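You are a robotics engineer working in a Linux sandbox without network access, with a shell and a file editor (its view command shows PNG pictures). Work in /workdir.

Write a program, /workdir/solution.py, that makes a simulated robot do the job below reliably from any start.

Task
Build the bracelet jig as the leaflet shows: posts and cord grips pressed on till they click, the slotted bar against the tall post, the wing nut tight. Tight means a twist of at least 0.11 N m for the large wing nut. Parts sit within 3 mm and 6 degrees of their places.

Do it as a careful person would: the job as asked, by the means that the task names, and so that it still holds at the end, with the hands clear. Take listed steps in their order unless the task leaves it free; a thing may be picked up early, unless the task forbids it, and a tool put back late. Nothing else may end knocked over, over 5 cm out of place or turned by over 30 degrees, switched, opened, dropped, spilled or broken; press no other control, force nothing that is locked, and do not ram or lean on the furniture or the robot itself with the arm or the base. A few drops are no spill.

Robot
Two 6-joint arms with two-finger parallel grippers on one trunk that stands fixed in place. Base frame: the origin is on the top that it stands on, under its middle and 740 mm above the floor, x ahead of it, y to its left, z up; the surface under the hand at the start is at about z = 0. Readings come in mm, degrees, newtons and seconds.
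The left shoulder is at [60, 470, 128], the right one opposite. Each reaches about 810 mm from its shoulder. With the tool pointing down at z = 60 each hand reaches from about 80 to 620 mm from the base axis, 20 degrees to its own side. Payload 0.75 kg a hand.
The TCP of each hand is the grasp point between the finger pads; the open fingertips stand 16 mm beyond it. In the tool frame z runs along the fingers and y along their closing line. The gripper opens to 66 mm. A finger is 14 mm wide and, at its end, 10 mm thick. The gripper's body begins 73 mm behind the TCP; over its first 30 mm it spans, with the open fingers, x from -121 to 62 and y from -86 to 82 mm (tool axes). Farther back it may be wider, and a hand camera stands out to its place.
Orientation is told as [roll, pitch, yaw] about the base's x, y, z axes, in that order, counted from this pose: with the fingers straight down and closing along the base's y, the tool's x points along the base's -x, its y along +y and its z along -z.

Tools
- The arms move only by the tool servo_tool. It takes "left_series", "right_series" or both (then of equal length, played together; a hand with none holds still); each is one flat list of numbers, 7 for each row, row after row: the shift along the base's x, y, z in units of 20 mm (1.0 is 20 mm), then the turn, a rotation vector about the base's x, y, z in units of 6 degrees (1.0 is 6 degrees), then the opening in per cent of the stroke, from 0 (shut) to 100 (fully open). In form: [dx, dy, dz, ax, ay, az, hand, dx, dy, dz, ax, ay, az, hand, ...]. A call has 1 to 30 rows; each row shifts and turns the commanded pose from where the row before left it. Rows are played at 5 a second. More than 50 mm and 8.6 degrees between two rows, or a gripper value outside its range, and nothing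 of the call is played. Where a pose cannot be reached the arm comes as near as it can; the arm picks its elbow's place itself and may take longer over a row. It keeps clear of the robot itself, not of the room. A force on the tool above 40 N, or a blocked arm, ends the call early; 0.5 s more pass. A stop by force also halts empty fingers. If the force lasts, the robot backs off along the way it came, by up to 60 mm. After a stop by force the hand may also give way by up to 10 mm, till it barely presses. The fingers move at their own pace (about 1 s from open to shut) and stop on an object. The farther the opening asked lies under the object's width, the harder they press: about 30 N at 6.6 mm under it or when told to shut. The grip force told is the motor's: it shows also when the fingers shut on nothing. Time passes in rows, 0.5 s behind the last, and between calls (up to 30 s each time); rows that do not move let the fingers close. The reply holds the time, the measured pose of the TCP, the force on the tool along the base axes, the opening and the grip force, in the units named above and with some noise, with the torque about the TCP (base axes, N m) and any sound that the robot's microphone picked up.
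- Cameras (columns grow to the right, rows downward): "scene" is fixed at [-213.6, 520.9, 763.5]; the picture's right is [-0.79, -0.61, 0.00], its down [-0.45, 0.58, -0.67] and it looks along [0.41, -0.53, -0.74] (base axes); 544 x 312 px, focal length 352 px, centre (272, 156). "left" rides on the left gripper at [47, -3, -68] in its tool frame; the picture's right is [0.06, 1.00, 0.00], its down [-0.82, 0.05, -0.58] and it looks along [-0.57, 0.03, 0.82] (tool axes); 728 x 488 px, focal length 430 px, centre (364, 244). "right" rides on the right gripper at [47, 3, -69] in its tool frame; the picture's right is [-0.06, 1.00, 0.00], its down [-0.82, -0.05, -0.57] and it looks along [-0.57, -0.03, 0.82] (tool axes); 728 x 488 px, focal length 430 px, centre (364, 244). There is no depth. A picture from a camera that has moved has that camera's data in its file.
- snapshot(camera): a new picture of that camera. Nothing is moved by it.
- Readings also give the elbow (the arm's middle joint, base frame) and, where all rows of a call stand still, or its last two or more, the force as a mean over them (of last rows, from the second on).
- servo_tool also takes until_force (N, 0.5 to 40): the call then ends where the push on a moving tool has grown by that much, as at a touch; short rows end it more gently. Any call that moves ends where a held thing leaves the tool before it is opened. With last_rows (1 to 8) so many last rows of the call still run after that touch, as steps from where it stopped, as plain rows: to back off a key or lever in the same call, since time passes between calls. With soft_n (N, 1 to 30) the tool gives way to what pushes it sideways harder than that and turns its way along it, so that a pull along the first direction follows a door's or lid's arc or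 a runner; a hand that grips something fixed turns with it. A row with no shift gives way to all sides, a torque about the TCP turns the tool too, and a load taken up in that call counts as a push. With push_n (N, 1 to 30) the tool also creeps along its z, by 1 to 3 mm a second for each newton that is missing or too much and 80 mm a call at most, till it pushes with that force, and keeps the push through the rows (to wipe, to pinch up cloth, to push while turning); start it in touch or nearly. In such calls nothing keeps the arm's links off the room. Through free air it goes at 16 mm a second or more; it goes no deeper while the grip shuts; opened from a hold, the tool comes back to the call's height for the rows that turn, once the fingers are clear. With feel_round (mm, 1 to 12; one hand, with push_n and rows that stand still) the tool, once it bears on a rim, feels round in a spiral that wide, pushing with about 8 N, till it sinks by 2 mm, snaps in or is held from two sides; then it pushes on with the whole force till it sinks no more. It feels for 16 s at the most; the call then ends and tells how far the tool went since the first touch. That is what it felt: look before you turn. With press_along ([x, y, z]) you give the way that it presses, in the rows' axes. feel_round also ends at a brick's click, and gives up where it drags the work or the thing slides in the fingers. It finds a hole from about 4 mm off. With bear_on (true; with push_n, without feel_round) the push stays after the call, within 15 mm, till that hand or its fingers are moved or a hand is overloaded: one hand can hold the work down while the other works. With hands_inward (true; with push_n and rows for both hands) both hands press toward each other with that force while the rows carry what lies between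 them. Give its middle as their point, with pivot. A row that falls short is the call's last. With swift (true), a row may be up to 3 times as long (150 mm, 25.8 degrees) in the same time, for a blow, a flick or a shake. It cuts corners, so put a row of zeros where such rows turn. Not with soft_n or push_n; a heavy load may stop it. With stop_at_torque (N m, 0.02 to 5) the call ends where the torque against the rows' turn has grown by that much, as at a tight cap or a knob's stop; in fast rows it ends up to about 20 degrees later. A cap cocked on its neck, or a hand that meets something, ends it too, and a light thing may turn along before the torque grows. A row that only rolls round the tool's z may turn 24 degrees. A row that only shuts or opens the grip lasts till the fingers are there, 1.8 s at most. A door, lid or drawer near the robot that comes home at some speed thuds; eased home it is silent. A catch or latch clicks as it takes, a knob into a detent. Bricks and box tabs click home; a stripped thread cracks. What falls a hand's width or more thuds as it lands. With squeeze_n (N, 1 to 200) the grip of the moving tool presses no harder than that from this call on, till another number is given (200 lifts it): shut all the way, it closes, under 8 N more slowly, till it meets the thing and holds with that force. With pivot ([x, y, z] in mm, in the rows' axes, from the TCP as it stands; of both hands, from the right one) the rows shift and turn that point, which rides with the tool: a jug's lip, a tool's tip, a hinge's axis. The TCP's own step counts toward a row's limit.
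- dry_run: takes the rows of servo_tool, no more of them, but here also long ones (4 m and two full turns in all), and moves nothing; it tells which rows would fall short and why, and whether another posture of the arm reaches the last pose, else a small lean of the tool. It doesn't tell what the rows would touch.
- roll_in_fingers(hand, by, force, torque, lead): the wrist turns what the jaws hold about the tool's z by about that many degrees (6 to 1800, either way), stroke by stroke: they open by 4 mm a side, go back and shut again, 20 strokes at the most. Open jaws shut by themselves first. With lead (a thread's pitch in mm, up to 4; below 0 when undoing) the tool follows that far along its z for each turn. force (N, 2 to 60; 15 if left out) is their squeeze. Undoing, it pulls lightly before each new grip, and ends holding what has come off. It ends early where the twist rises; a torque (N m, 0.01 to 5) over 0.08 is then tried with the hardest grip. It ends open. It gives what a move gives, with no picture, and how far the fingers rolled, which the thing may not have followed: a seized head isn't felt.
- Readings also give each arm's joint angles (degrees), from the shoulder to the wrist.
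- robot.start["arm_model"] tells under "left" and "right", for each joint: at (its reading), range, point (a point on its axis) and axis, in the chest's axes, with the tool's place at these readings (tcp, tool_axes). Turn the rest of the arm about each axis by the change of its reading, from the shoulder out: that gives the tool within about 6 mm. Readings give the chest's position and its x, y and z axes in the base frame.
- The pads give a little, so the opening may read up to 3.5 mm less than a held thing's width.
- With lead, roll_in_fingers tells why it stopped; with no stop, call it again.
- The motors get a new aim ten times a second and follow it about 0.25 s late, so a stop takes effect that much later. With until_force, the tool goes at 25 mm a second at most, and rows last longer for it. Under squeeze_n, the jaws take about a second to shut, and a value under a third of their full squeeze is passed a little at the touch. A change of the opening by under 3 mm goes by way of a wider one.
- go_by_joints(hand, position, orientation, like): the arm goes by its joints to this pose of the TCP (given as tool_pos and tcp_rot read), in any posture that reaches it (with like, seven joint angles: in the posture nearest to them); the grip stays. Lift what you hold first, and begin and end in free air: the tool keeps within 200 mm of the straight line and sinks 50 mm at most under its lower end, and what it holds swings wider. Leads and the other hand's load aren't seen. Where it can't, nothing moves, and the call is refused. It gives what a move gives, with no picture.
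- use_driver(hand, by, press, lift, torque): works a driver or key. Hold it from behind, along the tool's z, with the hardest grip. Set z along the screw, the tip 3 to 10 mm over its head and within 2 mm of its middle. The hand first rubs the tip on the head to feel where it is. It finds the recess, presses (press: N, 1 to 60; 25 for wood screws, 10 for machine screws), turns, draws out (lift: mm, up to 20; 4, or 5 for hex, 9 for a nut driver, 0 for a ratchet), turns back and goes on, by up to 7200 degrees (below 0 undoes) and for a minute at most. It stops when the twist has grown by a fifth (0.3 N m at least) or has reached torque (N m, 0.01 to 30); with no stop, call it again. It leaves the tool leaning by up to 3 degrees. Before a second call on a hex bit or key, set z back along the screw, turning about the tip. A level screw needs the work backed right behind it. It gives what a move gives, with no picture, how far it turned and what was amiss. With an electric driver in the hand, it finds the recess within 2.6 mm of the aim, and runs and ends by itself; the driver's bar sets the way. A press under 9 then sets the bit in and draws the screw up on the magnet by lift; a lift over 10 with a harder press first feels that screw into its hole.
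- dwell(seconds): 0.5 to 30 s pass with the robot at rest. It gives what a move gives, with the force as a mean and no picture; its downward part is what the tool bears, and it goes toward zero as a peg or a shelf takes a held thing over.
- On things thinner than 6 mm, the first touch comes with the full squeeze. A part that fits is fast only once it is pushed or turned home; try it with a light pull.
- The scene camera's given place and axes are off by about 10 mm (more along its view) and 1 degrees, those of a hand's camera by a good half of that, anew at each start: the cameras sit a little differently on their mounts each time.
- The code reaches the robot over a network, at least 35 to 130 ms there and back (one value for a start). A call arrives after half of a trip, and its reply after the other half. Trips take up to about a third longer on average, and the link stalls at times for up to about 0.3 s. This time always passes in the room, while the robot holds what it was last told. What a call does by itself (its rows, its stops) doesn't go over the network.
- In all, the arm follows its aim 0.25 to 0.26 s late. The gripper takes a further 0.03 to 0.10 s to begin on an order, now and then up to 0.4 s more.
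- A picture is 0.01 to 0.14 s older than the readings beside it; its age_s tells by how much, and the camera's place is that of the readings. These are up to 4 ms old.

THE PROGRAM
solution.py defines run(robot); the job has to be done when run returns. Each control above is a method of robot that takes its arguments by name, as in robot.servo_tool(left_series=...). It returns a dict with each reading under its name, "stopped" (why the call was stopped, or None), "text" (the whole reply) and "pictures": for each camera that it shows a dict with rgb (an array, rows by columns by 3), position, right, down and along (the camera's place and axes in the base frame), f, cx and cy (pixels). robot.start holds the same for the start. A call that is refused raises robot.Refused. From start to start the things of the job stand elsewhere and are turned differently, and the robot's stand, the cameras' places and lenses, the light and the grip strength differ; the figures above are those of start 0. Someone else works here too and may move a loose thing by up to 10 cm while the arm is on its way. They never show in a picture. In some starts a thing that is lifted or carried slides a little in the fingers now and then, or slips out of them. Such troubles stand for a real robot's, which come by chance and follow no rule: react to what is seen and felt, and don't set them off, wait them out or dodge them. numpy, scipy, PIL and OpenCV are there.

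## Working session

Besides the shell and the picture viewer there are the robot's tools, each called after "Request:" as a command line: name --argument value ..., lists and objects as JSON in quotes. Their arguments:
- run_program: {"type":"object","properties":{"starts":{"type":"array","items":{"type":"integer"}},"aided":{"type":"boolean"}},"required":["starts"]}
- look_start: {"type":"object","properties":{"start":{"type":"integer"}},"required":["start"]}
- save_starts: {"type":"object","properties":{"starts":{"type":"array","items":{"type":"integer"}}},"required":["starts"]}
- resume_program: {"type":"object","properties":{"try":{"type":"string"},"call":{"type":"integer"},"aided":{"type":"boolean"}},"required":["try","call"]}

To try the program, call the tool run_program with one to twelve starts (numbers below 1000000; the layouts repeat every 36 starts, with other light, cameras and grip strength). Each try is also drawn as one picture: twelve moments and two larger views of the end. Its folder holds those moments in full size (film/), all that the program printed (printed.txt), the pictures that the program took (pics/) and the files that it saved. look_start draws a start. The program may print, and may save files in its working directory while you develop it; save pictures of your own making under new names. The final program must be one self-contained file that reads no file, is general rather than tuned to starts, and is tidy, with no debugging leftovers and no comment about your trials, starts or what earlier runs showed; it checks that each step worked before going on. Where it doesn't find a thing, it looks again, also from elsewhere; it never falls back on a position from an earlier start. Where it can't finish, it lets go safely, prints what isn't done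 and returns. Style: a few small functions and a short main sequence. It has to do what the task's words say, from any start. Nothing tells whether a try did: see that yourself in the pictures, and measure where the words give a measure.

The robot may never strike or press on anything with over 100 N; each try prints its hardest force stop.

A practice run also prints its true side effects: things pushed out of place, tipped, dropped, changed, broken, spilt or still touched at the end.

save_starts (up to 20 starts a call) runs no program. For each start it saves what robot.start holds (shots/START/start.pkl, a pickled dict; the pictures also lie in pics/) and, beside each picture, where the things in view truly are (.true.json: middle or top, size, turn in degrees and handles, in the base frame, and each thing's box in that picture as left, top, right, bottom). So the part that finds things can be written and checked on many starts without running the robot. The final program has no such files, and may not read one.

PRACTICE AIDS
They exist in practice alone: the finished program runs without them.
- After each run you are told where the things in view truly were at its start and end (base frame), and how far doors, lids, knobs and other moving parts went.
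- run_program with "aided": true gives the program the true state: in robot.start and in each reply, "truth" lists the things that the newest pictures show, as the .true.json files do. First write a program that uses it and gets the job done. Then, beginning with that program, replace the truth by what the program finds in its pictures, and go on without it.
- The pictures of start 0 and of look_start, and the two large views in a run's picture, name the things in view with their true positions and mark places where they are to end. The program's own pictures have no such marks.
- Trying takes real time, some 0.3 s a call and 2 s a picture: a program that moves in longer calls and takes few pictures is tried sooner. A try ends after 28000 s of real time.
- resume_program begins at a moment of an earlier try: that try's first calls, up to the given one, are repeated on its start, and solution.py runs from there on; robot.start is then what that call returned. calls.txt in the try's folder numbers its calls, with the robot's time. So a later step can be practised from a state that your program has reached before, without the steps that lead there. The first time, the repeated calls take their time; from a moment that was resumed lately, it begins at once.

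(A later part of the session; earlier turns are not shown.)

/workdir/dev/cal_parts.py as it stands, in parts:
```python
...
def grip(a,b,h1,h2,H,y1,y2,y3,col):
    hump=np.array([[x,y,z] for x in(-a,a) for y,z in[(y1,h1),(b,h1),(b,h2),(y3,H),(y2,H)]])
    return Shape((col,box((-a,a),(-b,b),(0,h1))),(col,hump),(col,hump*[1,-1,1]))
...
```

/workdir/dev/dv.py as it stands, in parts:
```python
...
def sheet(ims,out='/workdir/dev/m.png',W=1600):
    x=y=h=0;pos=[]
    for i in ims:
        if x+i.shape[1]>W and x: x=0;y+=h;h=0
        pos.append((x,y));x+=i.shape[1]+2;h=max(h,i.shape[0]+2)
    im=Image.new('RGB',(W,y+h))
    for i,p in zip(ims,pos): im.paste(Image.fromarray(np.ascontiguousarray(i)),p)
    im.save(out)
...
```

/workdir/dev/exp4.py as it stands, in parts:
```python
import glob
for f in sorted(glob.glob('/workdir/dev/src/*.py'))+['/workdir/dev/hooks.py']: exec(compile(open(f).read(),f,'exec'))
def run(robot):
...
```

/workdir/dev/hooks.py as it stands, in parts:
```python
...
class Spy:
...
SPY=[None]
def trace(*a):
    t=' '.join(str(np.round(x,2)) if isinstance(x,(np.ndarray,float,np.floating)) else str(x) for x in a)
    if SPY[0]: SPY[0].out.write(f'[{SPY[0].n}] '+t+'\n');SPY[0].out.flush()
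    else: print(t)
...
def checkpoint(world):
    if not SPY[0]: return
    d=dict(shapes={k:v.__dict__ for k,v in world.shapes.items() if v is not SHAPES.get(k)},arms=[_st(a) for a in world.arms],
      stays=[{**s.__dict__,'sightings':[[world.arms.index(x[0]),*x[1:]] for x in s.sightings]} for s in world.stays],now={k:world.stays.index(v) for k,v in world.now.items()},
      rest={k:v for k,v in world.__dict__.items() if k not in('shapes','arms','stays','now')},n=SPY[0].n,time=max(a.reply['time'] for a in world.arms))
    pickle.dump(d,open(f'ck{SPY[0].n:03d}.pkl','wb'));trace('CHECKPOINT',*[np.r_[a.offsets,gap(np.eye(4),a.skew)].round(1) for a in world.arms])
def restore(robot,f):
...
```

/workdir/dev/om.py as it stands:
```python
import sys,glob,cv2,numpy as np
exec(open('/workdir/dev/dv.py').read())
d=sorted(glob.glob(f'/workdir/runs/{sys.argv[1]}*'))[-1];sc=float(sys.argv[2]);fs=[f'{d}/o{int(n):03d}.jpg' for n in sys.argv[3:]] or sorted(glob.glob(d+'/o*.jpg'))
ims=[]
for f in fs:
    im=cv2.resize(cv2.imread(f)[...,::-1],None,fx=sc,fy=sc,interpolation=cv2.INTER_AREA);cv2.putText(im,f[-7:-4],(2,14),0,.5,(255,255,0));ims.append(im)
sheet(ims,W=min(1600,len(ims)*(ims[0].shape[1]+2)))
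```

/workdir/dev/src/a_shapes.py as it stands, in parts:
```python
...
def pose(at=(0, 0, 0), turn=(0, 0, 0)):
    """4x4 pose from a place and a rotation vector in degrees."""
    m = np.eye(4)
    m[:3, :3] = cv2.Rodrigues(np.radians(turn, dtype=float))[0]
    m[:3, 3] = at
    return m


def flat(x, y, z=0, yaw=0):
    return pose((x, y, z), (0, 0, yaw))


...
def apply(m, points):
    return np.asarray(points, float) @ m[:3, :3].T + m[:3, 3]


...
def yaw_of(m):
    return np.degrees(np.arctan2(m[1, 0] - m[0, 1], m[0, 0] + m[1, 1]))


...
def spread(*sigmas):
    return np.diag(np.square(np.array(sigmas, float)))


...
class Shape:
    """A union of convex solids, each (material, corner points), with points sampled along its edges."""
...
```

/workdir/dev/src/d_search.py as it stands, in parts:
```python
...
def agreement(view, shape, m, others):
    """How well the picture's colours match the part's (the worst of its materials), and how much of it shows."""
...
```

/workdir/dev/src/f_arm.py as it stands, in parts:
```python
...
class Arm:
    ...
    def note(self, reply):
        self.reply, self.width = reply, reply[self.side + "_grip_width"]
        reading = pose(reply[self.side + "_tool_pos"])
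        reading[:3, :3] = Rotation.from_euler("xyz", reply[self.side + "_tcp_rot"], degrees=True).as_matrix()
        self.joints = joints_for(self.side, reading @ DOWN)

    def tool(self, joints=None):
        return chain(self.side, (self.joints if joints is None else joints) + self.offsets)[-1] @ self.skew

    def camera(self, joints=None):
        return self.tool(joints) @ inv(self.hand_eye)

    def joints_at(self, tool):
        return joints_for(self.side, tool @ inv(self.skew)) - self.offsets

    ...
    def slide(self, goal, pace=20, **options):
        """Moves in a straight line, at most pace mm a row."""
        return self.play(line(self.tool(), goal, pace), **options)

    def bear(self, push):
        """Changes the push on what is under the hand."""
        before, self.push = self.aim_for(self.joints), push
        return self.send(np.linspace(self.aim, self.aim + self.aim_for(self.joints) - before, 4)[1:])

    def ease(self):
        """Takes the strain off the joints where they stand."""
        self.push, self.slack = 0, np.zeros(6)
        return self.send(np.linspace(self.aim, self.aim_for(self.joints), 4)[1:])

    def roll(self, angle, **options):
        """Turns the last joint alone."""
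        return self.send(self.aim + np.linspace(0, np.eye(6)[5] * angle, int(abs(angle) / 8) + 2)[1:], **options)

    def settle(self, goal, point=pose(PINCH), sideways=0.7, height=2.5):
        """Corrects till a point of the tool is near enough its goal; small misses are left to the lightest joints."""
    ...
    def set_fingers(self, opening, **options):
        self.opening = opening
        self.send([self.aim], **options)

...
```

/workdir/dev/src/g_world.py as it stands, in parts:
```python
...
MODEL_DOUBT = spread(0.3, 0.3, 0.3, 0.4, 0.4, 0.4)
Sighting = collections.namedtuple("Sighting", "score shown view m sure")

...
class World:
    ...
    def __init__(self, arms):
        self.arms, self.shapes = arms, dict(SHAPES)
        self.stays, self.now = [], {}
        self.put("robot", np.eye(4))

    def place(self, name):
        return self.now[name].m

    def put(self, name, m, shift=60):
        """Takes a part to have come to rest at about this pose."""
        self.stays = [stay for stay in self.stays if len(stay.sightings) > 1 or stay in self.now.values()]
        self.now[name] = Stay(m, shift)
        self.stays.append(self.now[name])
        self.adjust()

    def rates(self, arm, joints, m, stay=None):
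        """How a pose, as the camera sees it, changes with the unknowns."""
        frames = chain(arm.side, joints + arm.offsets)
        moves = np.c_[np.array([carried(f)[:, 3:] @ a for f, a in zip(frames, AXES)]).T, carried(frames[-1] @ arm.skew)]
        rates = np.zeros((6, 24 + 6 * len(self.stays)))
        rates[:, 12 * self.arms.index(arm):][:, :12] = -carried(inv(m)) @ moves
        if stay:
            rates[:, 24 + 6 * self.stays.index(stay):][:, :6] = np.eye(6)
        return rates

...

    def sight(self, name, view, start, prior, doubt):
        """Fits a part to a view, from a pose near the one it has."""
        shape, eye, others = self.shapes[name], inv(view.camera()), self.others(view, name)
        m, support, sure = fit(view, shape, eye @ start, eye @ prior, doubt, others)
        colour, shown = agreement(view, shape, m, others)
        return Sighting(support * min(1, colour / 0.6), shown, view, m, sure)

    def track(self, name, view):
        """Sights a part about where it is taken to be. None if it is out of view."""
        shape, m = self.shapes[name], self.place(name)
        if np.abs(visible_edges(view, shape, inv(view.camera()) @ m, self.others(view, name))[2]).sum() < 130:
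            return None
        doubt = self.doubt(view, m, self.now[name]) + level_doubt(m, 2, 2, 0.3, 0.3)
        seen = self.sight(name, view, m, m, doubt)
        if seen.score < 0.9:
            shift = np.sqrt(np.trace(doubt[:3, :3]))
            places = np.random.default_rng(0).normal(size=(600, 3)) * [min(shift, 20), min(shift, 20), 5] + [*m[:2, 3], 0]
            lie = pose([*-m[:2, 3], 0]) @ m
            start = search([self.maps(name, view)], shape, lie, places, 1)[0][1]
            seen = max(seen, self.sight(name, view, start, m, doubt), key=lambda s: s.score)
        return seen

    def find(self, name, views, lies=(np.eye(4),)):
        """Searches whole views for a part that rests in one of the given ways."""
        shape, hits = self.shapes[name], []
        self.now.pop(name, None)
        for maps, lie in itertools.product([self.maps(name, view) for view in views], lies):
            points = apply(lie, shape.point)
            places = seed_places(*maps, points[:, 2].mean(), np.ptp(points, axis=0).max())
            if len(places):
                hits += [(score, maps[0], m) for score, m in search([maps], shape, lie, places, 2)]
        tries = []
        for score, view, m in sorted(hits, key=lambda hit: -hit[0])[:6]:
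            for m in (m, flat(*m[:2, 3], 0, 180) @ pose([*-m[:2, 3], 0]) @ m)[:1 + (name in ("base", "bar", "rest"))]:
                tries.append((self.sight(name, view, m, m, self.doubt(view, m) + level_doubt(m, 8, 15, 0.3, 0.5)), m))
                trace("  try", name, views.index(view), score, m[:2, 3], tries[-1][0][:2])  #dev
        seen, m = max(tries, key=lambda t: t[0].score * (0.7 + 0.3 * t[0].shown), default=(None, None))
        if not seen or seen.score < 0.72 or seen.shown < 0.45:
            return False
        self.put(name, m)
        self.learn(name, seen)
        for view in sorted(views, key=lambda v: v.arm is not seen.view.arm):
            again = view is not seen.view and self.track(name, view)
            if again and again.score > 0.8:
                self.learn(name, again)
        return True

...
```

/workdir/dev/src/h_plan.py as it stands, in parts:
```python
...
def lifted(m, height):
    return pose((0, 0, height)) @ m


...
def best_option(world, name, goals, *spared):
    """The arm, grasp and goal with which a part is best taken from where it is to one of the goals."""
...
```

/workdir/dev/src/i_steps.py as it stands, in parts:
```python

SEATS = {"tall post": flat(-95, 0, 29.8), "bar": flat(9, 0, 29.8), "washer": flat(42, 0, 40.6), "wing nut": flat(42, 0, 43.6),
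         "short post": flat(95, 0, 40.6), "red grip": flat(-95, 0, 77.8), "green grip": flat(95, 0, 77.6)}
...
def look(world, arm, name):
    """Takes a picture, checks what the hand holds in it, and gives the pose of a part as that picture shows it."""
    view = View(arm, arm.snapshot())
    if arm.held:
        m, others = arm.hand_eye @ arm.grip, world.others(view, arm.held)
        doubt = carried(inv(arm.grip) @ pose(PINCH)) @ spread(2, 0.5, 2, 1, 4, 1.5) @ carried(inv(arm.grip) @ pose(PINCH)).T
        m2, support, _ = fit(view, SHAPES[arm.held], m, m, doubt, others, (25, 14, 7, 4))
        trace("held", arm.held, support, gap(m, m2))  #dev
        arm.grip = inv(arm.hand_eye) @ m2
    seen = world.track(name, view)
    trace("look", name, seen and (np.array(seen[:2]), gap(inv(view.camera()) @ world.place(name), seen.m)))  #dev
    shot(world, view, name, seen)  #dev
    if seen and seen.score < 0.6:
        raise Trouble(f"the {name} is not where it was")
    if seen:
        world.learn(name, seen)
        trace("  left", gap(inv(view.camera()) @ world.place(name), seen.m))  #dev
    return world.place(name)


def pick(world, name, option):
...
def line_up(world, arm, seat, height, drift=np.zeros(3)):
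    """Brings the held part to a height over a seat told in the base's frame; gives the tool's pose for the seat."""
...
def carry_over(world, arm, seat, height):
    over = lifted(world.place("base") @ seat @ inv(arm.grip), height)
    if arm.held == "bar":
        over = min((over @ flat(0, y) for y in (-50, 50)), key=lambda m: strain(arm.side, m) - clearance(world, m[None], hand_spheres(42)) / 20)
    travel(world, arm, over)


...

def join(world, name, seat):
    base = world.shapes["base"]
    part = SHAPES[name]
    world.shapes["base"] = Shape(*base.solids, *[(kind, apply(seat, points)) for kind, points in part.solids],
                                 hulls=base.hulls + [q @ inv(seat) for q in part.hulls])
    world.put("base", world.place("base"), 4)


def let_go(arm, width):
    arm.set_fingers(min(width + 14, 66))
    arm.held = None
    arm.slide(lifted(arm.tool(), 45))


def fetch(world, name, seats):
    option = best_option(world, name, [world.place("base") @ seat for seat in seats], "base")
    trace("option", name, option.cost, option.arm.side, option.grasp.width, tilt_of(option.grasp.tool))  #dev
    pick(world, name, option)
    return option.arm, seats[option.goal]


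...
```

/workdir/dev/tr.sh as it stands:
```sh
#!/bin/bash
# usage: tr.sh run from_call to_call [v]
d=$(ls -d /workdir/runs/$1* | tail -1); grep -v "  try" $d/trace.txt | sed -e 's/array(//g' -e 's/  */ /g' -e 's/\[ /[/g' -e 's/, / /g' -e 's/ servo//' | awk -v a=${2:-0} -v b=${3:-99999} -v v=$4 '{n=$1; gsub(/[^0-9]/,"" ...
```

```bash
cd /workdir/dev; ./tr.sh 029 105 160 v | cut -c1-230; python3 - <<'E'
exec(open('/workdir/dev/dv.py').read())
a=np.array(Image.open('/workdir/runs/027_start10/o110.jpg'))[200:488,200:540];b=np.array(Image.open('/workdir/runs/027_start10/o122.jpg'))[200:488,200:540]
f=sorted(glob.glob('/workdir/runs/027_start10/pics/*right.png'));print(f[-8:])
sheet([cv2.resize(x,None,fx=2,fy=2,interpolation=cv2.INTER_CUBIC) for x in (a,b)],W=1370)
E
```

```text
[105] look wing nut ([0.72 1. ]) [-0.  -0.14 -0.31 0.  -0.02 0.34]))
[105] truth largewingn:[308,-196,8]y71t0z[0,16]
[105] left [-0.05 -0.06 -0.27 -0.01 -0.02 0.11]
 #106 r n2 d[1.1 1.2 -24.2] -> [306.3 -192.5 23.8] [-0.3 2.2 -103.0] F[1.1 1.2 4.0] Tz-0.05 w28.3 
 #107 r n1 d[-1. 0.6 -2.3] -> [304.0 -191.0 20.6] [-0.2 2.2 -102.6] F[1.5 1.1 3.4] Tz-0.01 w28.3 
 #108 r n1 d[2.2 -1.7 0. ] -> [305.0 -192.0 20.4] [-0.3 2.3 -102.7] F[1.5 0.9 3.5] Tz0.04 w28.3 
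 #109 r n1 d[0. 0. 0.] -> [305.3 -192.7 19.9] [-0.3 2.3 -102.9] F[1.5 2.3 3.3] Tz-0.02 w11.8 
[109] grip None 11.8 [-0.63 -0.1 1.6 0.04 -0.09 0.12]
 #110 r n2 d[2.5 2.6 34.7] -> [304.3 -194.6 43.5] [-0.2 2.3 -102.8] F[-0.3 0.8 -7.4] Tz-0.03 w11.8 
[110] travel right [280.78 -16.25 94.91] 18
 #111 r n30 d[-5.1 112.9 37.6] -> [307.9 -119.5 79.5] [1.7 0.9 -4.1] F[3.5 5.4 1.9] Tz0.07 w0.1 stopped in row 22 (right hand): the held thing left the tool; the commanded pose is now the measured one
['/workdir/runs/027_start10/pics/129_right.png', '/workdir/runs/027_start10/pics/131_right.png', '/workdir/runs/027_start10/pics/138_right.png', '/workdir/runs/027_start10/pics/143_right.png', '/workdir/runs/027_start10/pics/152_right.png', '/workdir/runs/027_start10/pics/174_right.png', '/workdir/runs/027_start10/pics/195_right.png', '/workdir/runs/027_start10/pics/217_right.png']
```

View /workdir/dev/m.png

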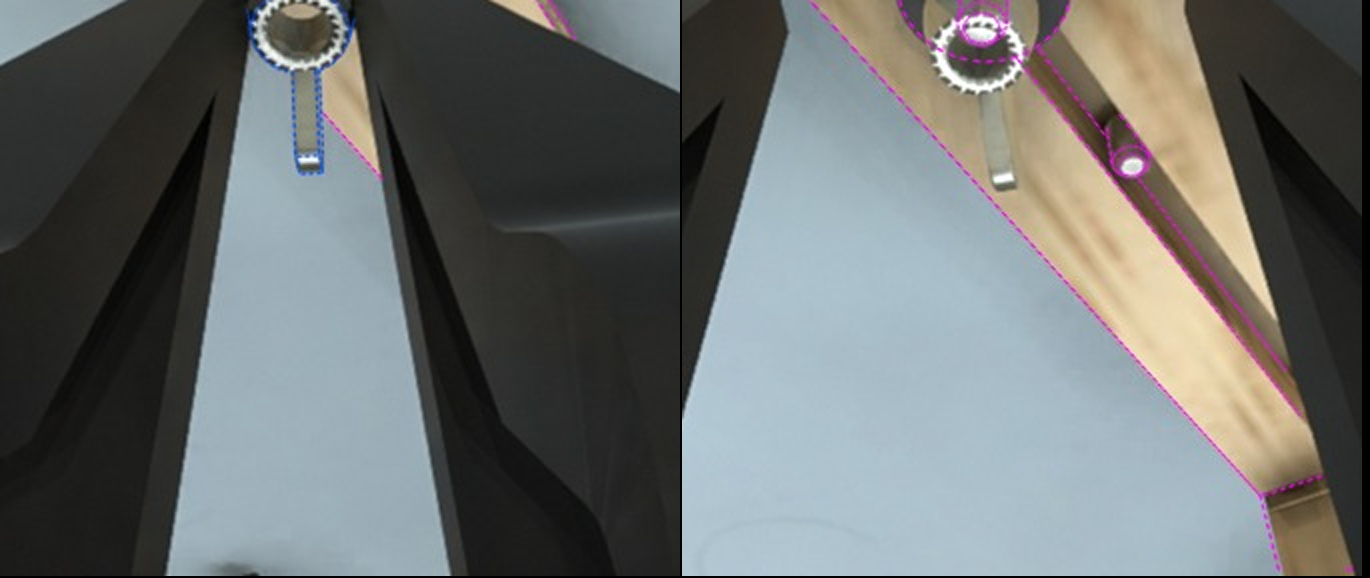

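```bash
cd /workdir; grep -a "held wing\|left the tool" runs/0[12]*/trace.txt | cut -c1-140
cat > solution.py <<'E'
import glob
for f in sorted(glob.glob('/workdir/dev/src/*.py'))+['/workdir/dev/hooks.py']: exec(compile(open(f).read(),f,'exec'))
def run(robot):
    robot=SPY[0]=Spy(robot);world=restore(robot,'/workdir/runs/027_start10/ck099.pkl');n='wing nut';arm=world.arms[1]
    for G,w,sq in ((pose((0,0,12.5),(0,0,90))@DOWN@inv(pose((2,0,10))),33,200),(pose((0,0,9))@DOWN@inv(pose((2,0,10))),13,8),(pose((0,0,9))@DOWN@inv(pose((2,0,10))),13,200)):
        GRASPS[n]=[Grasp(flat(0,0,0,f)@G,w) for f in (0,180)];m=world.place(n)
        arm.set_fingers(50,squeeze_n=sq)
        pick(world,n,best_option(world,n,[m]));trace('EXP',w,sq)
        for k in range(4):
            look(world,arm,'base');trace('  grip',arm.grip[:3,3],arm.width,arm.reply['right_grip_force'])
            if not (arm.roll(40) and arm.roll(-40)): break
            arm.note(robot.dwell(seconds=5))
        arm.settle(lifted(m@inv(arm.grip),1));let_go(arm,w);world.put(n,m,10);look(world,arm,n)
E
```

```text
runs/020_start10/trace.txt:[119] held wing nut 0.84 [ 0.13  0.28 -0.36  0.96  0.71 -0.12]
runs/020_start10/trace.txt:[124] held wing nut 0.87 [ 0.03  0.06 -0.02  0.32  0.03  0.1 ]
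runs/021_start10/trace.txt:[120] held wing nut 0.82 [-0.73 -0.18 -1.56 -0.04  0.43  0.04]
runs/021_start10/trace.txt:[123] held wing nut 0.78 [-0.47 -0.03 -0.66  0.    0.3  -0.24]
runs/023_start10/trace.txt:[120] held wing nut 0.85 [-0.4  -0.04 -1.67 -0.62  0.26 -0.13]
runs/023_start10/trace.txt:[123] held wing nut 0.84 [-0.02 -0.03 -0.11 -0.16 -0.08  0.08]
runs/023_start10/trace.txt:[125] held wing nut 0.87 [ 0.13 -0.01  0.11 -0.13 -0.18 -0.17]
runs/023_start10/trace.txt:[130] held wing nut 0.76 [ 0.14 -0.08  0.06 -0.98  0.44  1.86]
runs/023_start10/trace.txt:[142] held wing nut 0.81 [ 1.25 -0.1  -0.05 -0.06  0.64  2.01]
runs/027_start10/trace.txt:[110] held wing nut 0.87 [-1.01 -0.05 -2.43 -0.11  0.85  0.05]
runs/027_start10/trace.txt:[115] held wing nut 0.86 [-0.01 -0.04 -0.25 -0.38 -0.08 -0.35]
runs/028_start10/trace.txt:   #109 servo r n21 d[-24.8  69.8  11.1]  -> [301.2, -73.3, 89.2] [1.7, -0.1, 59.7] F[4.4, 7.1, 2.0] Tz0.03 w0.1 
runs/029_start10/trace.txt:   #111 servo r n30 d[ -5.1 112.9  37.6]  -> [307.9, -119.5, 79.5] [1.7, 0.9, -4.1] F[3.5, 5.4, 1.9] Tz0.07 w0.1 
```

Request:
resume_program --try "027_start10" --call 99 --aided true

```text
start 10: the program ran to its end; ended at 320 s after 92 calls; force stops 0; side effects: none; picture: runs/030_start10/film.png
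truly, at the start (base frame, mm): ruled jig base middle [243.0, -13.0, 27.0], turned -1.0 degrees; slotted jig bar middle [204.0, 145.0, 12.0], turned -88.0 degrees; nylon washer middle [225.0, -134.0, 18.0], turned -68.0 degrees; tall jig post middle [117.0, -225.0, 29.0], turned 122.0 degrees; large wing nut middle [308.0, -196.0, 8.0], turned 71.0 degrees; short jig post middle [40.0, 188.0, 23.0], turned 82.0 degrees; cord grip middle [103.0, 266.0, 12.0], turned -48.0 degrees; cord grip middle [207.0, -305.0, 12.0], turned 116.0 degrees; jig leaflet middle [502.0, 138.0, 133.0], turned -96.0 degrees; hardware rest middle [235.0, -159.0, 8.0], turned -68.0 degrees; masking tape roll middle [570.0, 450.0, 12.0], turned -90.0 degrees
truly, at the end (base frame, mm): ruled jig base middle [242.0, -15.0, 27.0], turned 0.0 degrees; slotted jig bar middle [253.0, -15.0, 42.0], turned 0.0 degrees; tall jig post middle [147.0, -14.0, 59.0], turned -1.0 degrees; large wing nut middle [309.0, -195.0, 8.0], turned 68.0 degrees; short jig post middle [40.0, 188.0, 23.0], turned 82.0 degrees; cord grip middle [103.0, 266.0, 12.0], turned -48.0 degrees; cord grip middle [207.0, -305.0, 12.0], turned 116.0 degrees; hardware rest middle [232.0, -161.0, 8.0], turned -72.0 degrees; sealed paste pot middle [550.0, 550.0, 42.0], turned -90.0 degrees; jig leaflet middle [502.0, 138.0, 133.0], turned -96.0 degrees; masking tape roll middle [570.0, 450.0, 12.0], turned -90.0 degrees
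```

```bash
cd /workdir/dev; ./tr.sh 030 | grep -E "EXP|held|grip|stopped" | cut -c1-150
```

```text
[106] grip None 31.8 [0.31 -0.1 0.29 -0.38 -0.2 0.38]
[107] EXP 33 200
[108] held wing nut 0.89 [0.06 0.62 -2.3 -1.97 0.05 -0.33]
[108] grip [1.16 -0.07 24.51] 31.8 32.7
[112] held wing nut 0.9 [0.07 0.11 -0.3 -0.44 -0.15 -0.05]
[112] grip [1.06 -0.14 24.81] 31.8 32.8
[116] held wing nut 0.9 [0.01 0.03 -0.05 -0.03 -0.02 -0.01]
[116] grip [1.03 -0.15 24.86] 31.8 33.2
[120] held wing nut 0.91 [0.01 0.01 -0.03 -0.01 -0.05 -0.05]
[120] grip [1.02 -0.16 24.89] 31.8 32.4
[142] grip None 11.8 [0.5 0.69 0.09 -0.08 0.06 0.36]
[143] EXP 13 8
[144] held wing nut 0.82 [0.15 -0.02 -1.56 -0.03 -7.61 -0.41]
[144] grip [1.63 0.01 20.47] 11.8 10.9
[177] grip None 11.2 [0.9 0.47 -0.41 -0.17 0.36 2.89]
[178] EXP 13 200
[179] held wing nut 0.77 [0.3 0.21 -0.85 0.2 -7.7 -0.72]
[179] grip [1.23 -0.22 20.26] 11.2 32.8
```

```bash
cd /workdir/dev; ./tr.sh 030 142 150 v | cut -c1-330; ./tr.sh 030 177 184 v | cut -c1-330
```

```text
 #142 r n1 d[0. 0. 0.] -> [304.6 -192.4 21.2] [-0.1 2.4 -102.3] F[-3.1 -3.4 1.1] Tz0.03 w11.8 
[142] grip None 11.8 [0.5 0.69 0.09 -0.08 0.06 0.36]
 #143 r n2 d[0. 0.3 32.7] -> [304.0 -193.4 44.4] [-0.4 2.1 -102.2] F[0.1 1.2 -6.0] Tz-0.03 w11.8 
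[143] EXP 13 8
[144] held wing nut 0.82 [0.15 -0.02 -1.56 -0.03 -7.61 -0.41]
[144] look base None
[144] truth ruledjigba:[242,-15,27]y0t0z[0,54] largewingn:[307,-196,32]y72t0z[24,40]
[144] grip [1.63 0.01 20.47] 11.8 10.9
 #145 r n6 d[0. 0. 0.] -> [304.8 -193.3 47.6] [-1.7 2.3 -124.5] F[3.9 2.5 -4.4] Tz0.52 w11.8 right hand out of reach approached as far as the arm can: row 5 (row 5: joint 6 at its end (1 is at the shoulder); short by 2.0 mm and 6.0 degrees)
 #146 r n5 d[-2.5 2.1 -30.3] -> [303.6 -190.8 23.8] [-1.4 -5.1 -106.3] F[-5.9 -7.3 -0.3] Tz-0.04 w11.8 
 #147 r n1 d[1.8 2.2 0.3] -> [305.3 -189.8 24.5] [-0.7 -5.1 -105.1] F[-3.6 -4.8 0.8] Tz-0.05 w11.8 
 #148 r n1 d[-3.4 -2.4 -2.6] -> [304.7 -188.7 24.0] [-0.8 -4.7 -104.7] F[0.6 0.9 2.7] Tz0.0 w11.8 
 #149 r n1 d[0.7 -0.3 1.8] -> [304.0 -189.9 23.8] [-0.5 -5.3 -104.3] F[-0.3 -0.4 0.6] Tz-0.03 w11.8 
 #150 r n1 d[2.1 1.5 1. ] -> [303.8 -190.0 23.7] [-0.9 -5.1 -104.8] F[0.7 1.9 0.8] Tz0.01 w11.8 
 #177 r n1 d[0. 0. 0.] -> [306.5 -191.7 21.7] [-0.1 2.7 -106.1] F[-1.2 -1.1 0.1] Tz-0.05 w11.2 
[177] grip None 11.2 [0.9 0.47 -0.41 -0.17 0.36 2.89]
 #178 r n2 d[3.2 3.2 35.4] -> [306.4 -191.8 47.2] [-0.2 2.9 -109.2] F[0.1 0.0 -6.7] Tz-0.02 w11.2 
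[178] EXP 13 200
[179] held wing nut 0.77 [0.3 0.21 -0.85 0.2 -7.7 -0.72]
[179] look base None
[179] truth ruledjigba:[242,-15,27]y0t0z[0,54] largewingn:[310,-195,34]y68t1z[26,42]
[179] grip [1.23 -0.22 20.26] 11.2 32.8
 #180 r n6 d[-0. 0. 0.] -> [308.4 -191.3 49.6] [-0.6 2.8 -123.6] F[2.1 1.4 -5.1] Tz0.5 w11.2 right hand out of reach approached as far as the arm can: row 4 (row 4: joint 6 at its end (1 is at the shoulder); short by 3.0 mm and 7.0 degrees)
 #181 r n4 d[-4.2 0.8 -32.6] -> [305.9 -191.3 23.6] [-0.9 -4.7 -110.3] F[-5.9 -5.8 0.5] Tz-0.04 w11.2 
 #182 r n1 d[0.6 3.2 1.9] -> [306.9 -187.3 24.7] [-0.6 -4.7 -108.5] F[-4.2 -5.5 -0.8] Tz-0.04 w11.2 
 #183 r n1 d[-3.3 -2.5 -3.8] -> [305.5 -187.4 22.3] [-0.3 -4.6 -108.1] F[2.3 2.7 2.8] Tz-0.06 w11.2 
 #184 r n1 d[2.5 0.1 3. ] -> [304.2 -189.0 22.3] [-0.4 -5.2 -108.2] F[-2.5 -3.8 -0.7] Tz-0.03 w11.2 
```

```bash
cd /workdir; cat > solution.py <<'E'
import glob
for f in sorted(glob.glob('/workdir/dev/src/*.py'))+['/workdir/dev/hooks.py']: exec(compile(open(f).read(),f,'exec'))
def run(robot):
    robot=SPY[0]=Spy(robot);world=restore(robot,'/workdir/runs/027_start10/ck099.pkl')
    G=pose((0,0,11),(0,0,90))@DOWN@inv(pose((1,0,10)))
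    GRASPS['wing nut']=[Grasp(flat(0,0,0,f)@G,33) for f in (0,180)]
    arm,seat=fetch(world,'wing nut',[SEATS['wing nut']@flat(0,0,0,y) for y in range(0,360,30)])
    seat=seat@flat(0,0,0,arm.joints_at(world.place('base')@seat@inv(arm.grip))[5]+90)
    carry_over(world,arm,seat,34);goal=line_up(world,arm,seat,14)
    tseat=SEATS['wing nut']@flat(0,0,0,yaw_of(seat@inv(arm.grip)@inv(G)))
    arm.slide(lifted(goal,6),pace=2)
    for k in range(24):
        arm.bear(10);ok=arm.roll(180,stop_at_torque=.15);trace('z',k,(inv(world.place('base')@SEATS['wing nut'])@arm.tool()@inv(G))[:3,3],arm.joints)
        if not ok: break
        arm.bear(0);arm.set_fingers(48);arm.roll(-180)
        arm.held=None;world.put('base',world.place('base'),5);m=look(world,arm,'base')
        goal=lifted(m@tseat@G,max(6.5-.5*k,0));goal=goal@flat(0,0,0,-90-arm.joints_at(goal)[5])
        arm.settle(goal,pose((0,0,10)),sideways=1,height=2);trace('m',gap(goal,arm.tool()))
        arm.set_fingers(0)
        if k==10: checkpoint(world)
    checkpoint(world);arm.ease();arm.bear(14)
    for k in range(25): arm.roll(3)
    arm.ease();arm.set_fingers(48);arm.held=None;arm.slide(lifted(arm.tool(),40));world.put('base',world.place('base'),10);look(world,arm,'base')
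E
```

```text
(no output)
```

Request:
resume_program --try "027_start10" --call 99 --aided true

```text
start 10: the program crashed; ended at 290 s after 56 calls; force stops 0; side effects: none; picture: runs/031_start10/film.png
truly, at the start (base frame, mm): ruled jig base middle [243.0, -13.0, 27.0], turned -1.0 degrees; slotted jig bar middle [204.0, 145.0, 12.0], turned -88.0 degrees; nylon washer middle [225.0, -134.0, 18.0], turned -68.0 degrees; tall jig post middle [117.0, -225.0, 29.0], turned 122.0 degrees; large wing nut middle [308.0, -196.0, 8.0], turned 71.0 degrees; short jig post middle [40.0, 188.0, 23.0], turned 82.0 degrees; cord grip middle [103.0, 266.0, 12.0], turned -48.0 degrees; cord grip middle [207.0, -305.0, 12.0], turned 116.0 degrees; jig leaflet middle [502.0, 138.0, 133.0], turned -96.0 degrees; hardware rest middle [235.0, -159.0, 8.0], turned -68.0 degrees; masking tape roll middle [570.0, 450.0, 12.0], turned -90.0 degrees
truly, at the end (base frame, mm): ruled jig base middle [235.0, -19.0, 27.0], turned -2.0 degrees; slotted jig bar middle [247.0, -20.0, 42.0], turned -2.0 degrees; nylon washer middle [277.0, -21.0, 43.0], turned -124.0 degrees; tall jig post middle [141.0, -16.0, 59.0], turned -3.0 degrees; large wing nut middle [277.0, -21.0, 56.0], turned 59.0 degrees; short jig post middle [40.0, 188.0, 23.0], turned 82.0 degrees; cord grip middle [103.0, 266.0, 12.0], turned -48.0 degrees; cord grip middle [207.0, -305.0, 12.0], turned 116.0 degrees; hardware rest middle [232.0, -161.0, 8.0], turned -72.0 degrees; jig leaflet middle [502.0, 138.0, 133.0], turned -96.0 degrees; sealed paste pot middle [550.0, 550.0, 42.0], turned -90.0 degrees; masking tape roll middle [570.0, 450.0, 12.0], turned -90.0 degrees
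Traceback (most recent call last):
  File "solution.py", line 16, in run
    arm.held=None;world.put('base',world.place('base'),5);m=look(world,arm,'base')
                                                            ~~~~^^^^^^^^^^^^^^^^^^
  File "/workdir/dev/src/i_steps.py", line 42, in look
    raise Trouble(f"the {name} is not where it was")
<run_path>.Trouble: the base is not where it was
```

```bash
cd /workdir/dev; ./tr.sh 031 | grep -E "\] z|\] m |held|grip|stopped|heard|truth|miss" | cut -c1-150 | sed -e 's/ruledjigba//'
```

```text
[101] truth largewingn:[308,-196,8]y71t0z[0,16]
[103] truth largewingn:[308,-196,8]y71t0z[0,16]
[110] grip None 31.9 [-0.35 -0.93 -1.42 0.35 -0.02 0.17]
[113] held wing nut 0.9 [-0.14 -0.27 -1.67 -2.52 0.09 0.11]
[113] truth :[242,-15,27]y0t0z[0,54] largewingn:[281,-14,87]y58t0z[79,95]
[113] miss [-0.29 1. 20.24 -2.57 -0.04 0.25]
[116] held wing nut 0.89 [0.15 0.23 -0.29 0.08 -0.54 -0.49]
[116] truth :[242,-15,27]y0t0z[0,54] largewingn:[283,-15,66]y58t3z[57,74]
[116] miss [0.47 0.07 -1.21 0.55 -0.55 -0.63]
[119] z 0 [0.46 -0.47 0.79] [63.43 33.24 -18.17 2.44 73.82 87.4 ]
[123] truth :[240,-15,27]y0t0z[0,54]
[126] m [0.51 -0.29 -0.28 0.05 0.35 -0.32]
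[129] z 1 [0.88 -1.15 0.67] [64.66 33.28 -18.18 -0.41 74.31 89.87]
[133] truth :[239,-16,27]y0t0z[0,54]
[137] m [-0.49 0.88 1.22 0.08 0.17 -0.18]
[140] z 2 [1.43 -2.4 3.21] [64.59 32.21 -16.82 -0.32 73.31 90.17]
[144] truth :[237,-16,27]y-1t0z[0,54]
[148] m [0.09 -0.11 0.26 -0.06 -0.11 0.21]
[151] z 3 [-2.1 -4.53 4.51] [64.68 31.59 -16.04 0.31 73.55 90.1 ]
[155] truth :[235,-19,27]y-2t0z[0,54]
```

```bash
cd /workdir/dev; ./tr.sh 031 116 155 v | cut -c1-150 | sed -e 's/ruledjigba//' | grep -v truth; python3 om.py 031 0.6 123 133 144 155
```

```text
[116] held wing nut 0.89 [0.15 0.23 -0.29 0.08 -0.54 -0.49]
[116] look base ([0.81 0.43]) [0.17 0.15 -1.16 0.26 -0.65 -0.02]))
[116] left [0.26 0.15 -0.98 0.24 -0.57 -0.06]
[116] miss [0.47 0.07 -1.21 0.55 -0.55 -0.63]
 #117 r n4 d[0.7 0.7 -6.9] -> [278.4 -11.3 76.2] [-1.5 -2.9 154.8] F[-4.6 -12.5 1.4] Tz-0.05 w31.9 
 #118 r n3 d[-1.6 -3.7 -15.2] -> [278.3 -11.0 70.9] [-1.0 -2.7 154.9] F[-2.6 -6.4 13.1] Tz0.0 w32.1 
 #119 r n23 d[0. -0. 0.] {'stop_at_torque': 0.15} -> [280.0 -11.8 68.5] [1.2 2.3 -24.6] F[0.9 -0.6 10.2] Tz0.06 w32.1 
[119] z 0 [0.46 -0.47 0.79] [63.43 33.24 -18.17 2.44 73.82 87.4 ]
 #120 r n3 d[1.5 3.7 15.2] -> [279.3 -12.7 68.9] [0.9 2.3 -25.2] F[-2.9 -6.8 -1.9] Tz-0.04 w32.1 
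 #121 r n1 d[0. 0. 0.] -> [278.0 -11.9 69.0] [0.9 2.5 -25.1] F[-2.8 -4.3 -1.4] Tz0.02 w47.8 
 #122 r n23 d[0. 0. 0.] -> [276.7 -11.1 67.7] [-1.0 -2.7 154.8] F[-1.6 -1.9 -0.3] Tz-0.01 w47.8 
[123] look base ([0.68 0.58]) [-1.31 -1.3  -0.28 -0.32 0.  0.34]))
[123] left [0.03 -0.11 -0.19 -0.24 0. 0.01]
 #124 r n1 d[-0.7 -0.5 18.5] -> [276.2 -10.5 80.2] [-2.1 -0.8 154.4] F[5.7 11.4 -0.8] Tz0.0 w47.8 
 #125 r n1 d[-0.1 -0.7 -19.7] -> [278.0 -12.1 74.4] [-1.5 -0.1 154.4] F[-0.2 -2.0 2.3] Tz-0.01 w47.8 
 #126 r n1 d[-2.2 0.5 -0. ] -> [276.6 -11.3 74.3] [-1.5 -0.1 154.8] F[1.6 1.7 4.2] Tz0.02 w47.8 
[126] m [0.51 -0.29 -0.28 0.05 0.35 -0.32]
 #127 r n1 d[0. -0. -0.] -> [276.3 -11.2 74.1] [-1.5 -0.1 154.8] F[-0.5 -0.9 4.2] Tz0.02 w31.9 
 #128 r n3 d[-1.8 -3.7 -15.1] -> [276.2 -11.0 71.4] [-1.5 -0.1 154.8] F[2.1 5.3 17.1] Tz0.05 w31.9 
 #129 r n23 d[-0. 0. 0.] {'stop_at_torque': 0.15} -> [278.0 -12.8 68.1] [0.6 -0.4 -25.1] F[3.5 6.7 15.8] Tz0.06 w32.0 
[129] z 1 [0.88 -1.15 0.67] [64.66 33.28 -18.18 -0.41 74.31 89.87]
 #130 r n3 d[1.6 3.6 15.1] -> [277.9 -13.0 68.3] [0.6 -0.4 -25.3] F[4.8 9.7 4.9] Tz0.07 w32.0 
 #131 r n1 d[0. -0. -0.] -> [274.5 -12.0 67.6] [0.5 -0.2 -25.3] F[4.6 8.1 1.7] Tz0.0 w48.0 
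 #132 r n23 d[0. 0. -0.] -> [273.1 -11.3 68.0] [-0.4 -0.2 154.6] F[-0.5 -0.7 0.2] Tz0.02 w48.0 
[133] look base ([0.74 0.56]) [-0.93 -0.5  -0.55 -0.33 -0.24 -0.21]))
[133] left [0.14 -0.12 -0.4 -0.25 -0.18 -0.01]
 #134 r n1 d[3.1 0.5 16.8] -> [277.4 -10.1 75.3] [-1.9 -0.4 154.7] F[3.9 8.4 -2.3] Tz-0.01 w48.0 
 #135 r n1 d[-4.2 -2.2 -1.1] -> [275.7 -12.3 76.9] [-1.4 -0.6 154.8] F[3.7 9.9 -3.0] Tz0.03 w48.0 
 #136 r n1 d[-0.2 0.9 -11.9] -> [273.9 -12.1 72.3] [-1.6 -0.2 154.9] F[2.7 7.0 1.6] Tz0.0 w48.0 
 #137 r n1 d[2.1 -0.2 0. ] -> [274.0 -12.2 72.2] [-1.5 -0.2 154.8] F[-2.4 -5.0 -0.9] Tz-0.04 w48.0 
[137] m [-0.49 0.88 1.22 0.08 0.17 -0.18]
 #138 r n1 d[-0. 0. 0.] -> [274.3 -12.3 72.3] [-1.5 -0.1 154.6] F[-2.5 -3.4 0.1] Tz-0.01 w32.2 
 #139 r n3 d[-1.7 -3.6 -15.1] -> [274.2 -12.2 72.1] [-1.5 -0.1 154.6] F[-3.5 -4.3 9.5] Tz0.0 w32.2 
 #140 r n23 d[0. 0. 0.] {'stop_at_torque': 0.15} -> [277.4 -14.8 70.6] [1.3 -0.3 -25.5] F[-4.2 -10.1 10.2] Tz0.05 w32.2 
[140] z 2 [1.43 -2.4 3.21] [64.59 32.21 -16.82 -0.32 73.31 90.17]
 #141 r n3 d[1.6 3.6 15. ] -> [276.3 -14.4 70.9] [1.2 -0.2 -25.7] F[-1.8 -5.2 -0.8] Tz0.02 w32.2 
 #142 r n1 d[0. 0. -0.] -> [275.6 -13.3 71.3] [1.3 0.0 -25.7] F[-4.3 -7.6 -1.6] Tz0.04 w48.1 
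 #143 r n23 d[-0. 0. -0.] -> [275.1 -12.8 69.9] [-1.6 -0.2 154.2] F[0.7 1.3 -0.4] Tz-0.05 w48.1 
[144] look base ([0.7  0.59]) [-1.  0.41 0.07 0.66 -0.35 -0.73]))
[144] left [0.06 0.18 0.04 0.51 -0.27 -0.03]
 #145 r n1 d[-2. 3.1 14.5] -> [274.0 -10.6 76.2] [-1.5 -0.2 155.1] F[0.7 -0.6 -5.2] Tz-0.02 w48.1 
 #146 r n1 d[0.5 -3.2 -6. ] -> [273.3 -10.5 72.9] [-1.7 -0.3 155.0] F[6.4 14.9 0.2] Tz0.04 w48.1 
 #147 r n1 d[0.6 -1.5 0.7] -> [273.3 -11.2 72.8] [-1.6 -0.5 154.6] F[3.7 7.9 -4.0] Tz0.01 w48.1 
 #148 r n1 d[0.6 -0.9 -0. ] -> [274.0 -12.1 72.8] [-1.6 -0.5 154.5] F[6.5 14.2 -2.1] Tz-0.01 w48.1 
[148] m [0.09 -0.11 0.26 -0.06 -0.11 0.21]
 #149 r n1 d[0. -0. -0.] -> [273.7 -12.7 73.0] [-1.3 -0.5 154.6] F[3.1 5.7 -0.8] Tz-0.05 w31.9 
 #150 r n3 d[-1.6 -3.3 -15. ] -> [273.5 -13.0 72.7] [-1.4 -0.6 154.6] F[6.7 12.8 9.5] Tz-0.02 w31.9 
 #151 r n23 d[0. -0. 0.] {'stop_at_torque': 0.15} -> [273.1 -17.2 72.0] [0.9 0.3 -25.5] F[-1.2 -3.9 3.3] Tz0.01 w31.9 
[151] z 3 [-2.1 -4.53 4.51] [64.68 31.59 -16.04 0.31 73.55 90.1 ]
 #152 r n3 d[1.5 3.3 14.9] -> [273.3 -17.3 72.2] [0.9 0.3 -25.5] F[2.3 3.0 -0.3] Tz0.0 w31.9 
 #153 r n1 d[0. 0. 0.] -> [273.3 -17.1 72.5] [1.0 0.3 -25.5] F[1.1 4.0 -2.2] Tz0.03 w48.2 
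 #154 r n23 d[-0. 0. 0.] -> [274.7 -14.6 75.7] [-1.6 -0.6 154.2] F[2.5 4.6 -2.3] Tz0.02 w48.2 
[155] look base ([0.45 0.65]) [-24.76 -2.6  -0.12 0.65 -0.23 -1.17]))
```

View /workdir/dev/m.png

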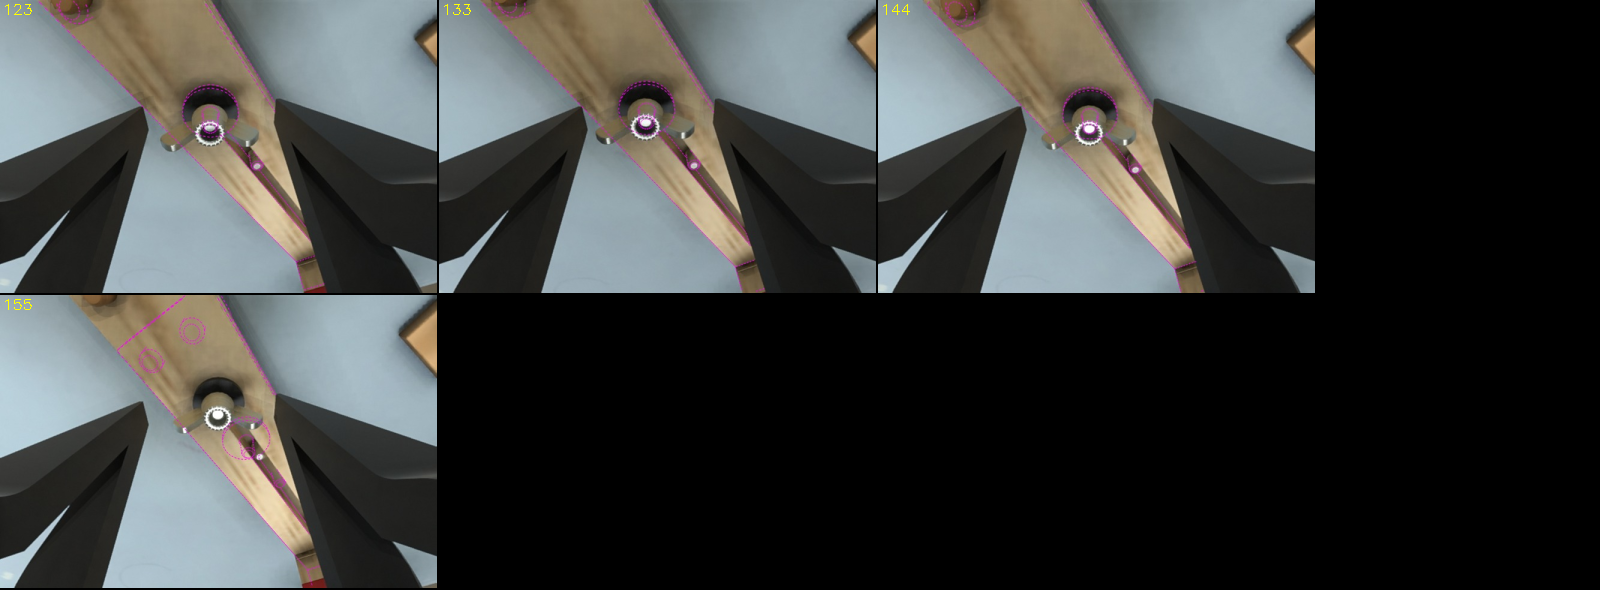

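```bash
cd /workdir; python3 - <<'E'
s=open('dev/src/g_world.py').read()
s=s.replace('''        self.arms, self.shapes = arms, dict(SHAPES)
''','''        self.arms, self.shapes, self.seats = arms, dict(SHAPES), {"base": np.eye(4)}
''')
s=s.replace('''    def rates(self, arm''','''    def join(self, name, seat):
        """Takes a part to sit on the base, with which it is sighted from now on; with no seat, to have come off."""
        self.seats[name] = seat
        if seat is None:
            del self.seats[name]
        parts = [(SHAPES[name], seat) for name, seat in self.seats.items()]
        self.shapes["base"] = Shape(*[(kind, apply(seat, points)) for shape, seat in parts for kind, points in shape.solids],
                                    hulls=[q @ inv(seat) for shape, seat in parts for q in shape.hulls])

    def rates(self, arm''')
s=s.replace('''    def sight(self, name, view, start, prior, doubt):''','''    def sight(self, name, view, start, prior, doubt, reaches=(14, 7, 4)):''')
s=s.replace("eye @ prior, doubt, others)\n        colour","eye @ prior, doubt, others, reaches)\n        colour")
s=s.replace('''            seen = max(seen, self.sight(name, view, start, m, doubt), key=lambda s: s.score)
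''','''            tries = seen, self.sight(name, view, start, m, doubt), self.sight(name, view, m, m, doubt, WIDE)
            misses = [gap(inv(view.camera()) @ m, s.m) for s in tries]
            seen = tries[np.argmax([s.score - 0.002 * x @ inv(doubt) @ x for s, x in zip(tries, misses)])]
''')
s=s.replace('''    def find(self, name''','''    def sight_seated(self, name, view, base, doubt):
        """How well a joined part shows on the base (whose pose the same view gave), and where in the base's frame."""
        others = [(SHAPES[other], base @ seat) for other, seat in self.seats.items() if other != name]
        others += self.others(view, "base")
        m = base @ self.seats[name]
        m, support, _ = fit(view, SHAPES[name], m, m, doubt, others, WIDE[1:])
        return support * min(1, agreement(view, SHAPES[name], m, others)[0] / 0.6), inv(base) @ m

    def find(self, name''')
s=s.replace("Sighting = coll","WIDE = 40, 25, 14, 7, 4\nSighting = coll")
open('dev/src/g_world.py','w').write(s)
s=open('dev/src/i_steps.py').read()
a=s.index('def join'); b=s.index('def let_go')
s=s[:a]+'''def join(world, name, seat):
    world.join(name, seat)
    world.put("base", world.place("base"), 4)


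'''+s[b:]
s=s.replace('''        trace("  left", gap(inv(view.camera()) @ world.place(name), seen.m))  #dev
''','''        trace("  left", gap(inv(view.camera()) @ world.place(name), seen.m))  #dev
    world.last = seen  #dev
''')
open('dev/src/i_steps.py','w').write(s)
E
cat > solution.py <<'E'
import glob
for f in sorted(glob.glob('/workdir/dev/src/*.py'))+['/workdir/dev/hooks.py']: exec(compile(open(f).read(),f,'exec'))
def run(robot):
    robot=SPY[0]=Spy(robot);world=restore(robot,'/workdir/runs/027_start10/ck099.pkl');n='wing nut'
    world.seats={'base':np.eye(4),**{k:SEATS[k] for k in ('tall post','bar','washer')}}
    G=pose((0,0,10),(0,0,90))@DOWN@inv(pose((0.3,0,10)))
    GRASPS[n]=[Grasp(flat(0,0,0,f)@G,33) for f in (0,180)]
    arm,seat=fetch(world,n,[SEATS[n]@flat(0,0,0,y) for y in range(0,360,30)])
    seat=seat@flat(0,0,0,arm.joints_at(world.place('base')@seat@inv(arm.grip))[5]+90)
    carry_over(world,arm,seat,34);goal=line_up(world,arm,seat,14)
    arm.slide(lifted(goal,6),pace=2);h=7
    for k in range(24):
        arm.bear(8);ok=arm.roll(180,stop_at_torque=.15);rel=inv(world.place('base')@SEATS[n])@arm.tool()@inv(G);trace('z',k,rel[:3,3],arm.joints,arm.reply['right_torque'])
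        if not ok: break
        arm.bear(0);arm.set_fingers(48);arm.roll(-180)
        arm.held=None;world.join(n,SEATS[n]@flat(0,0,h,yaw_of(rel)));world.put('base',world.place('base'),5);m=look(world,arm,'base')
        sc,st=world.sight_seated(n,world.last.view,world.last.m,spread(.3,.3,2,.5,.5,12));trace('nut',sc,gap(world.seats[n],st),st[2,3]-43.6)
        h=st[2,3]-43.6-.5
        goal=min([m@SEATS[n]@flat(0,0,h+.5,yaw_of(st)+f)@G for f in (0,180)],key=lambda g:abs(arm.joints_at(g)[5]+90))
        arm.settle(goal,pose((0,0,10)),sideways=1,height=2);trace('m',gap(goal,arm.tool()))
        arm.set_fingers(0);trace('m w',arm.width)
        if k==10: checkpoint(world)
    checkpoint(world);arm.ease();arm.bear(12)
    for k in range(25): arm.roll(3)
    arm.ease();arm.set_fingers(48);arm.held=None;arm.slide(lifted(arm.tool(),40));world.put('base',world.place('base'),10);look(world,arm,'base')
E
```

```text
(no output)
```

Request:
resume_program --try "027_start10" --call 99 --aided true

```text
start 10: the program crashed; ended at 437 s after 142 calls; force stops 0; side effects: jk nut is still touched; picture: runs/032_start10/film.png
truly, at the start (base frame, mm): ruled jig base middle [243.0, -13.0, 27.0], turned -1.0 degrees; slotted jig bar middle [204.0, 145.0, 12.0], turned -88.0 degrees; nylon washer middle [225.0, -134.0, 18.0], turned -68.0 degrees; tall jig post middle [117.0, -225.0, 29.0], turned 122.0 degrees; large wing nut middle [308.0, -196.0, 8.0], turned 71.0 degrees; short jig post middle [40.0, 188.0, 23.0], turned 82.0 degrees; cord grip middle [103.0, 266.0, 12.0], turned -48.0 degrees; cord grip middle [207.0, -305.0, 12.0], turned 116.0 degrees; jig leaflet middle [502.0, 138.0, 133.0], turned -96.0 degrees; hardware rest middle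 [235.0, -159.0, 8.0], turned -68.0 degrees; masking tape roll middle [570.0, 450.0, 12.0], turned -90.0 degrees
truly, at the end (base frame, mm): ruled jig base middle [240.0, -19.0, 27.0], turned -7.0 degrees; slotted jig bar middle [251.0, -20.0, 42.0], turned -6.0 degrees; nylon washer middle [281.0, -24.0, 43.0], turned -129.0 degrees; tall jig post middle [145.0, -8.0, 59.0], turned -8.0 degrees; large wing nut middle [281.0, -24.0, 52.0], turned -119.0 degrees; short jig post middle [40.0, 188.0, 23.0], turned 82.0 degrees; cord grip middle [103.0, 266.0, 12.0], turned -48.0 degrees; cord grip middle [207.0, -305.0, 12.0], turned 116.0 degrees; hardware rest middle [232.0, -161.0, 8.0], turned -72.0 degrees; jig leaflet middle [502.0, 138.0, 133.0], turned -96.0 degrees; sealed paste pot middle [550.0, 550.0, 42.0], turned -90.0 degrees; masking tape roll middle [570.0, 450.0, 12.0], turned -90.0 degrees
Traceback (most recent call last):
  File "solution.py", line 22, in run
    if k==10: checkpoint(world)
              ~~~~~~~~~~^^^^^^^
  File "/workdir/dev/hooks.py", line 48, in checkpoint
    pickle.dump(d,open(f'ck{SPY[0].n:03d}.pkl','wb'));trace('CHECKPOINT',*[np.r_[a.offsets,gap(np.eye(4),a.skew)].round(1) for a in world.arms])
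    ~~~~~~~~~~~^^^^^^^^^^^^^^^^^^^^^^^^^^^^^^^^^^^^^^
_pickle.PicklingError: Can't pickle <class '<run_path>.Sighting'>: import of module '<run_path>' failed
```

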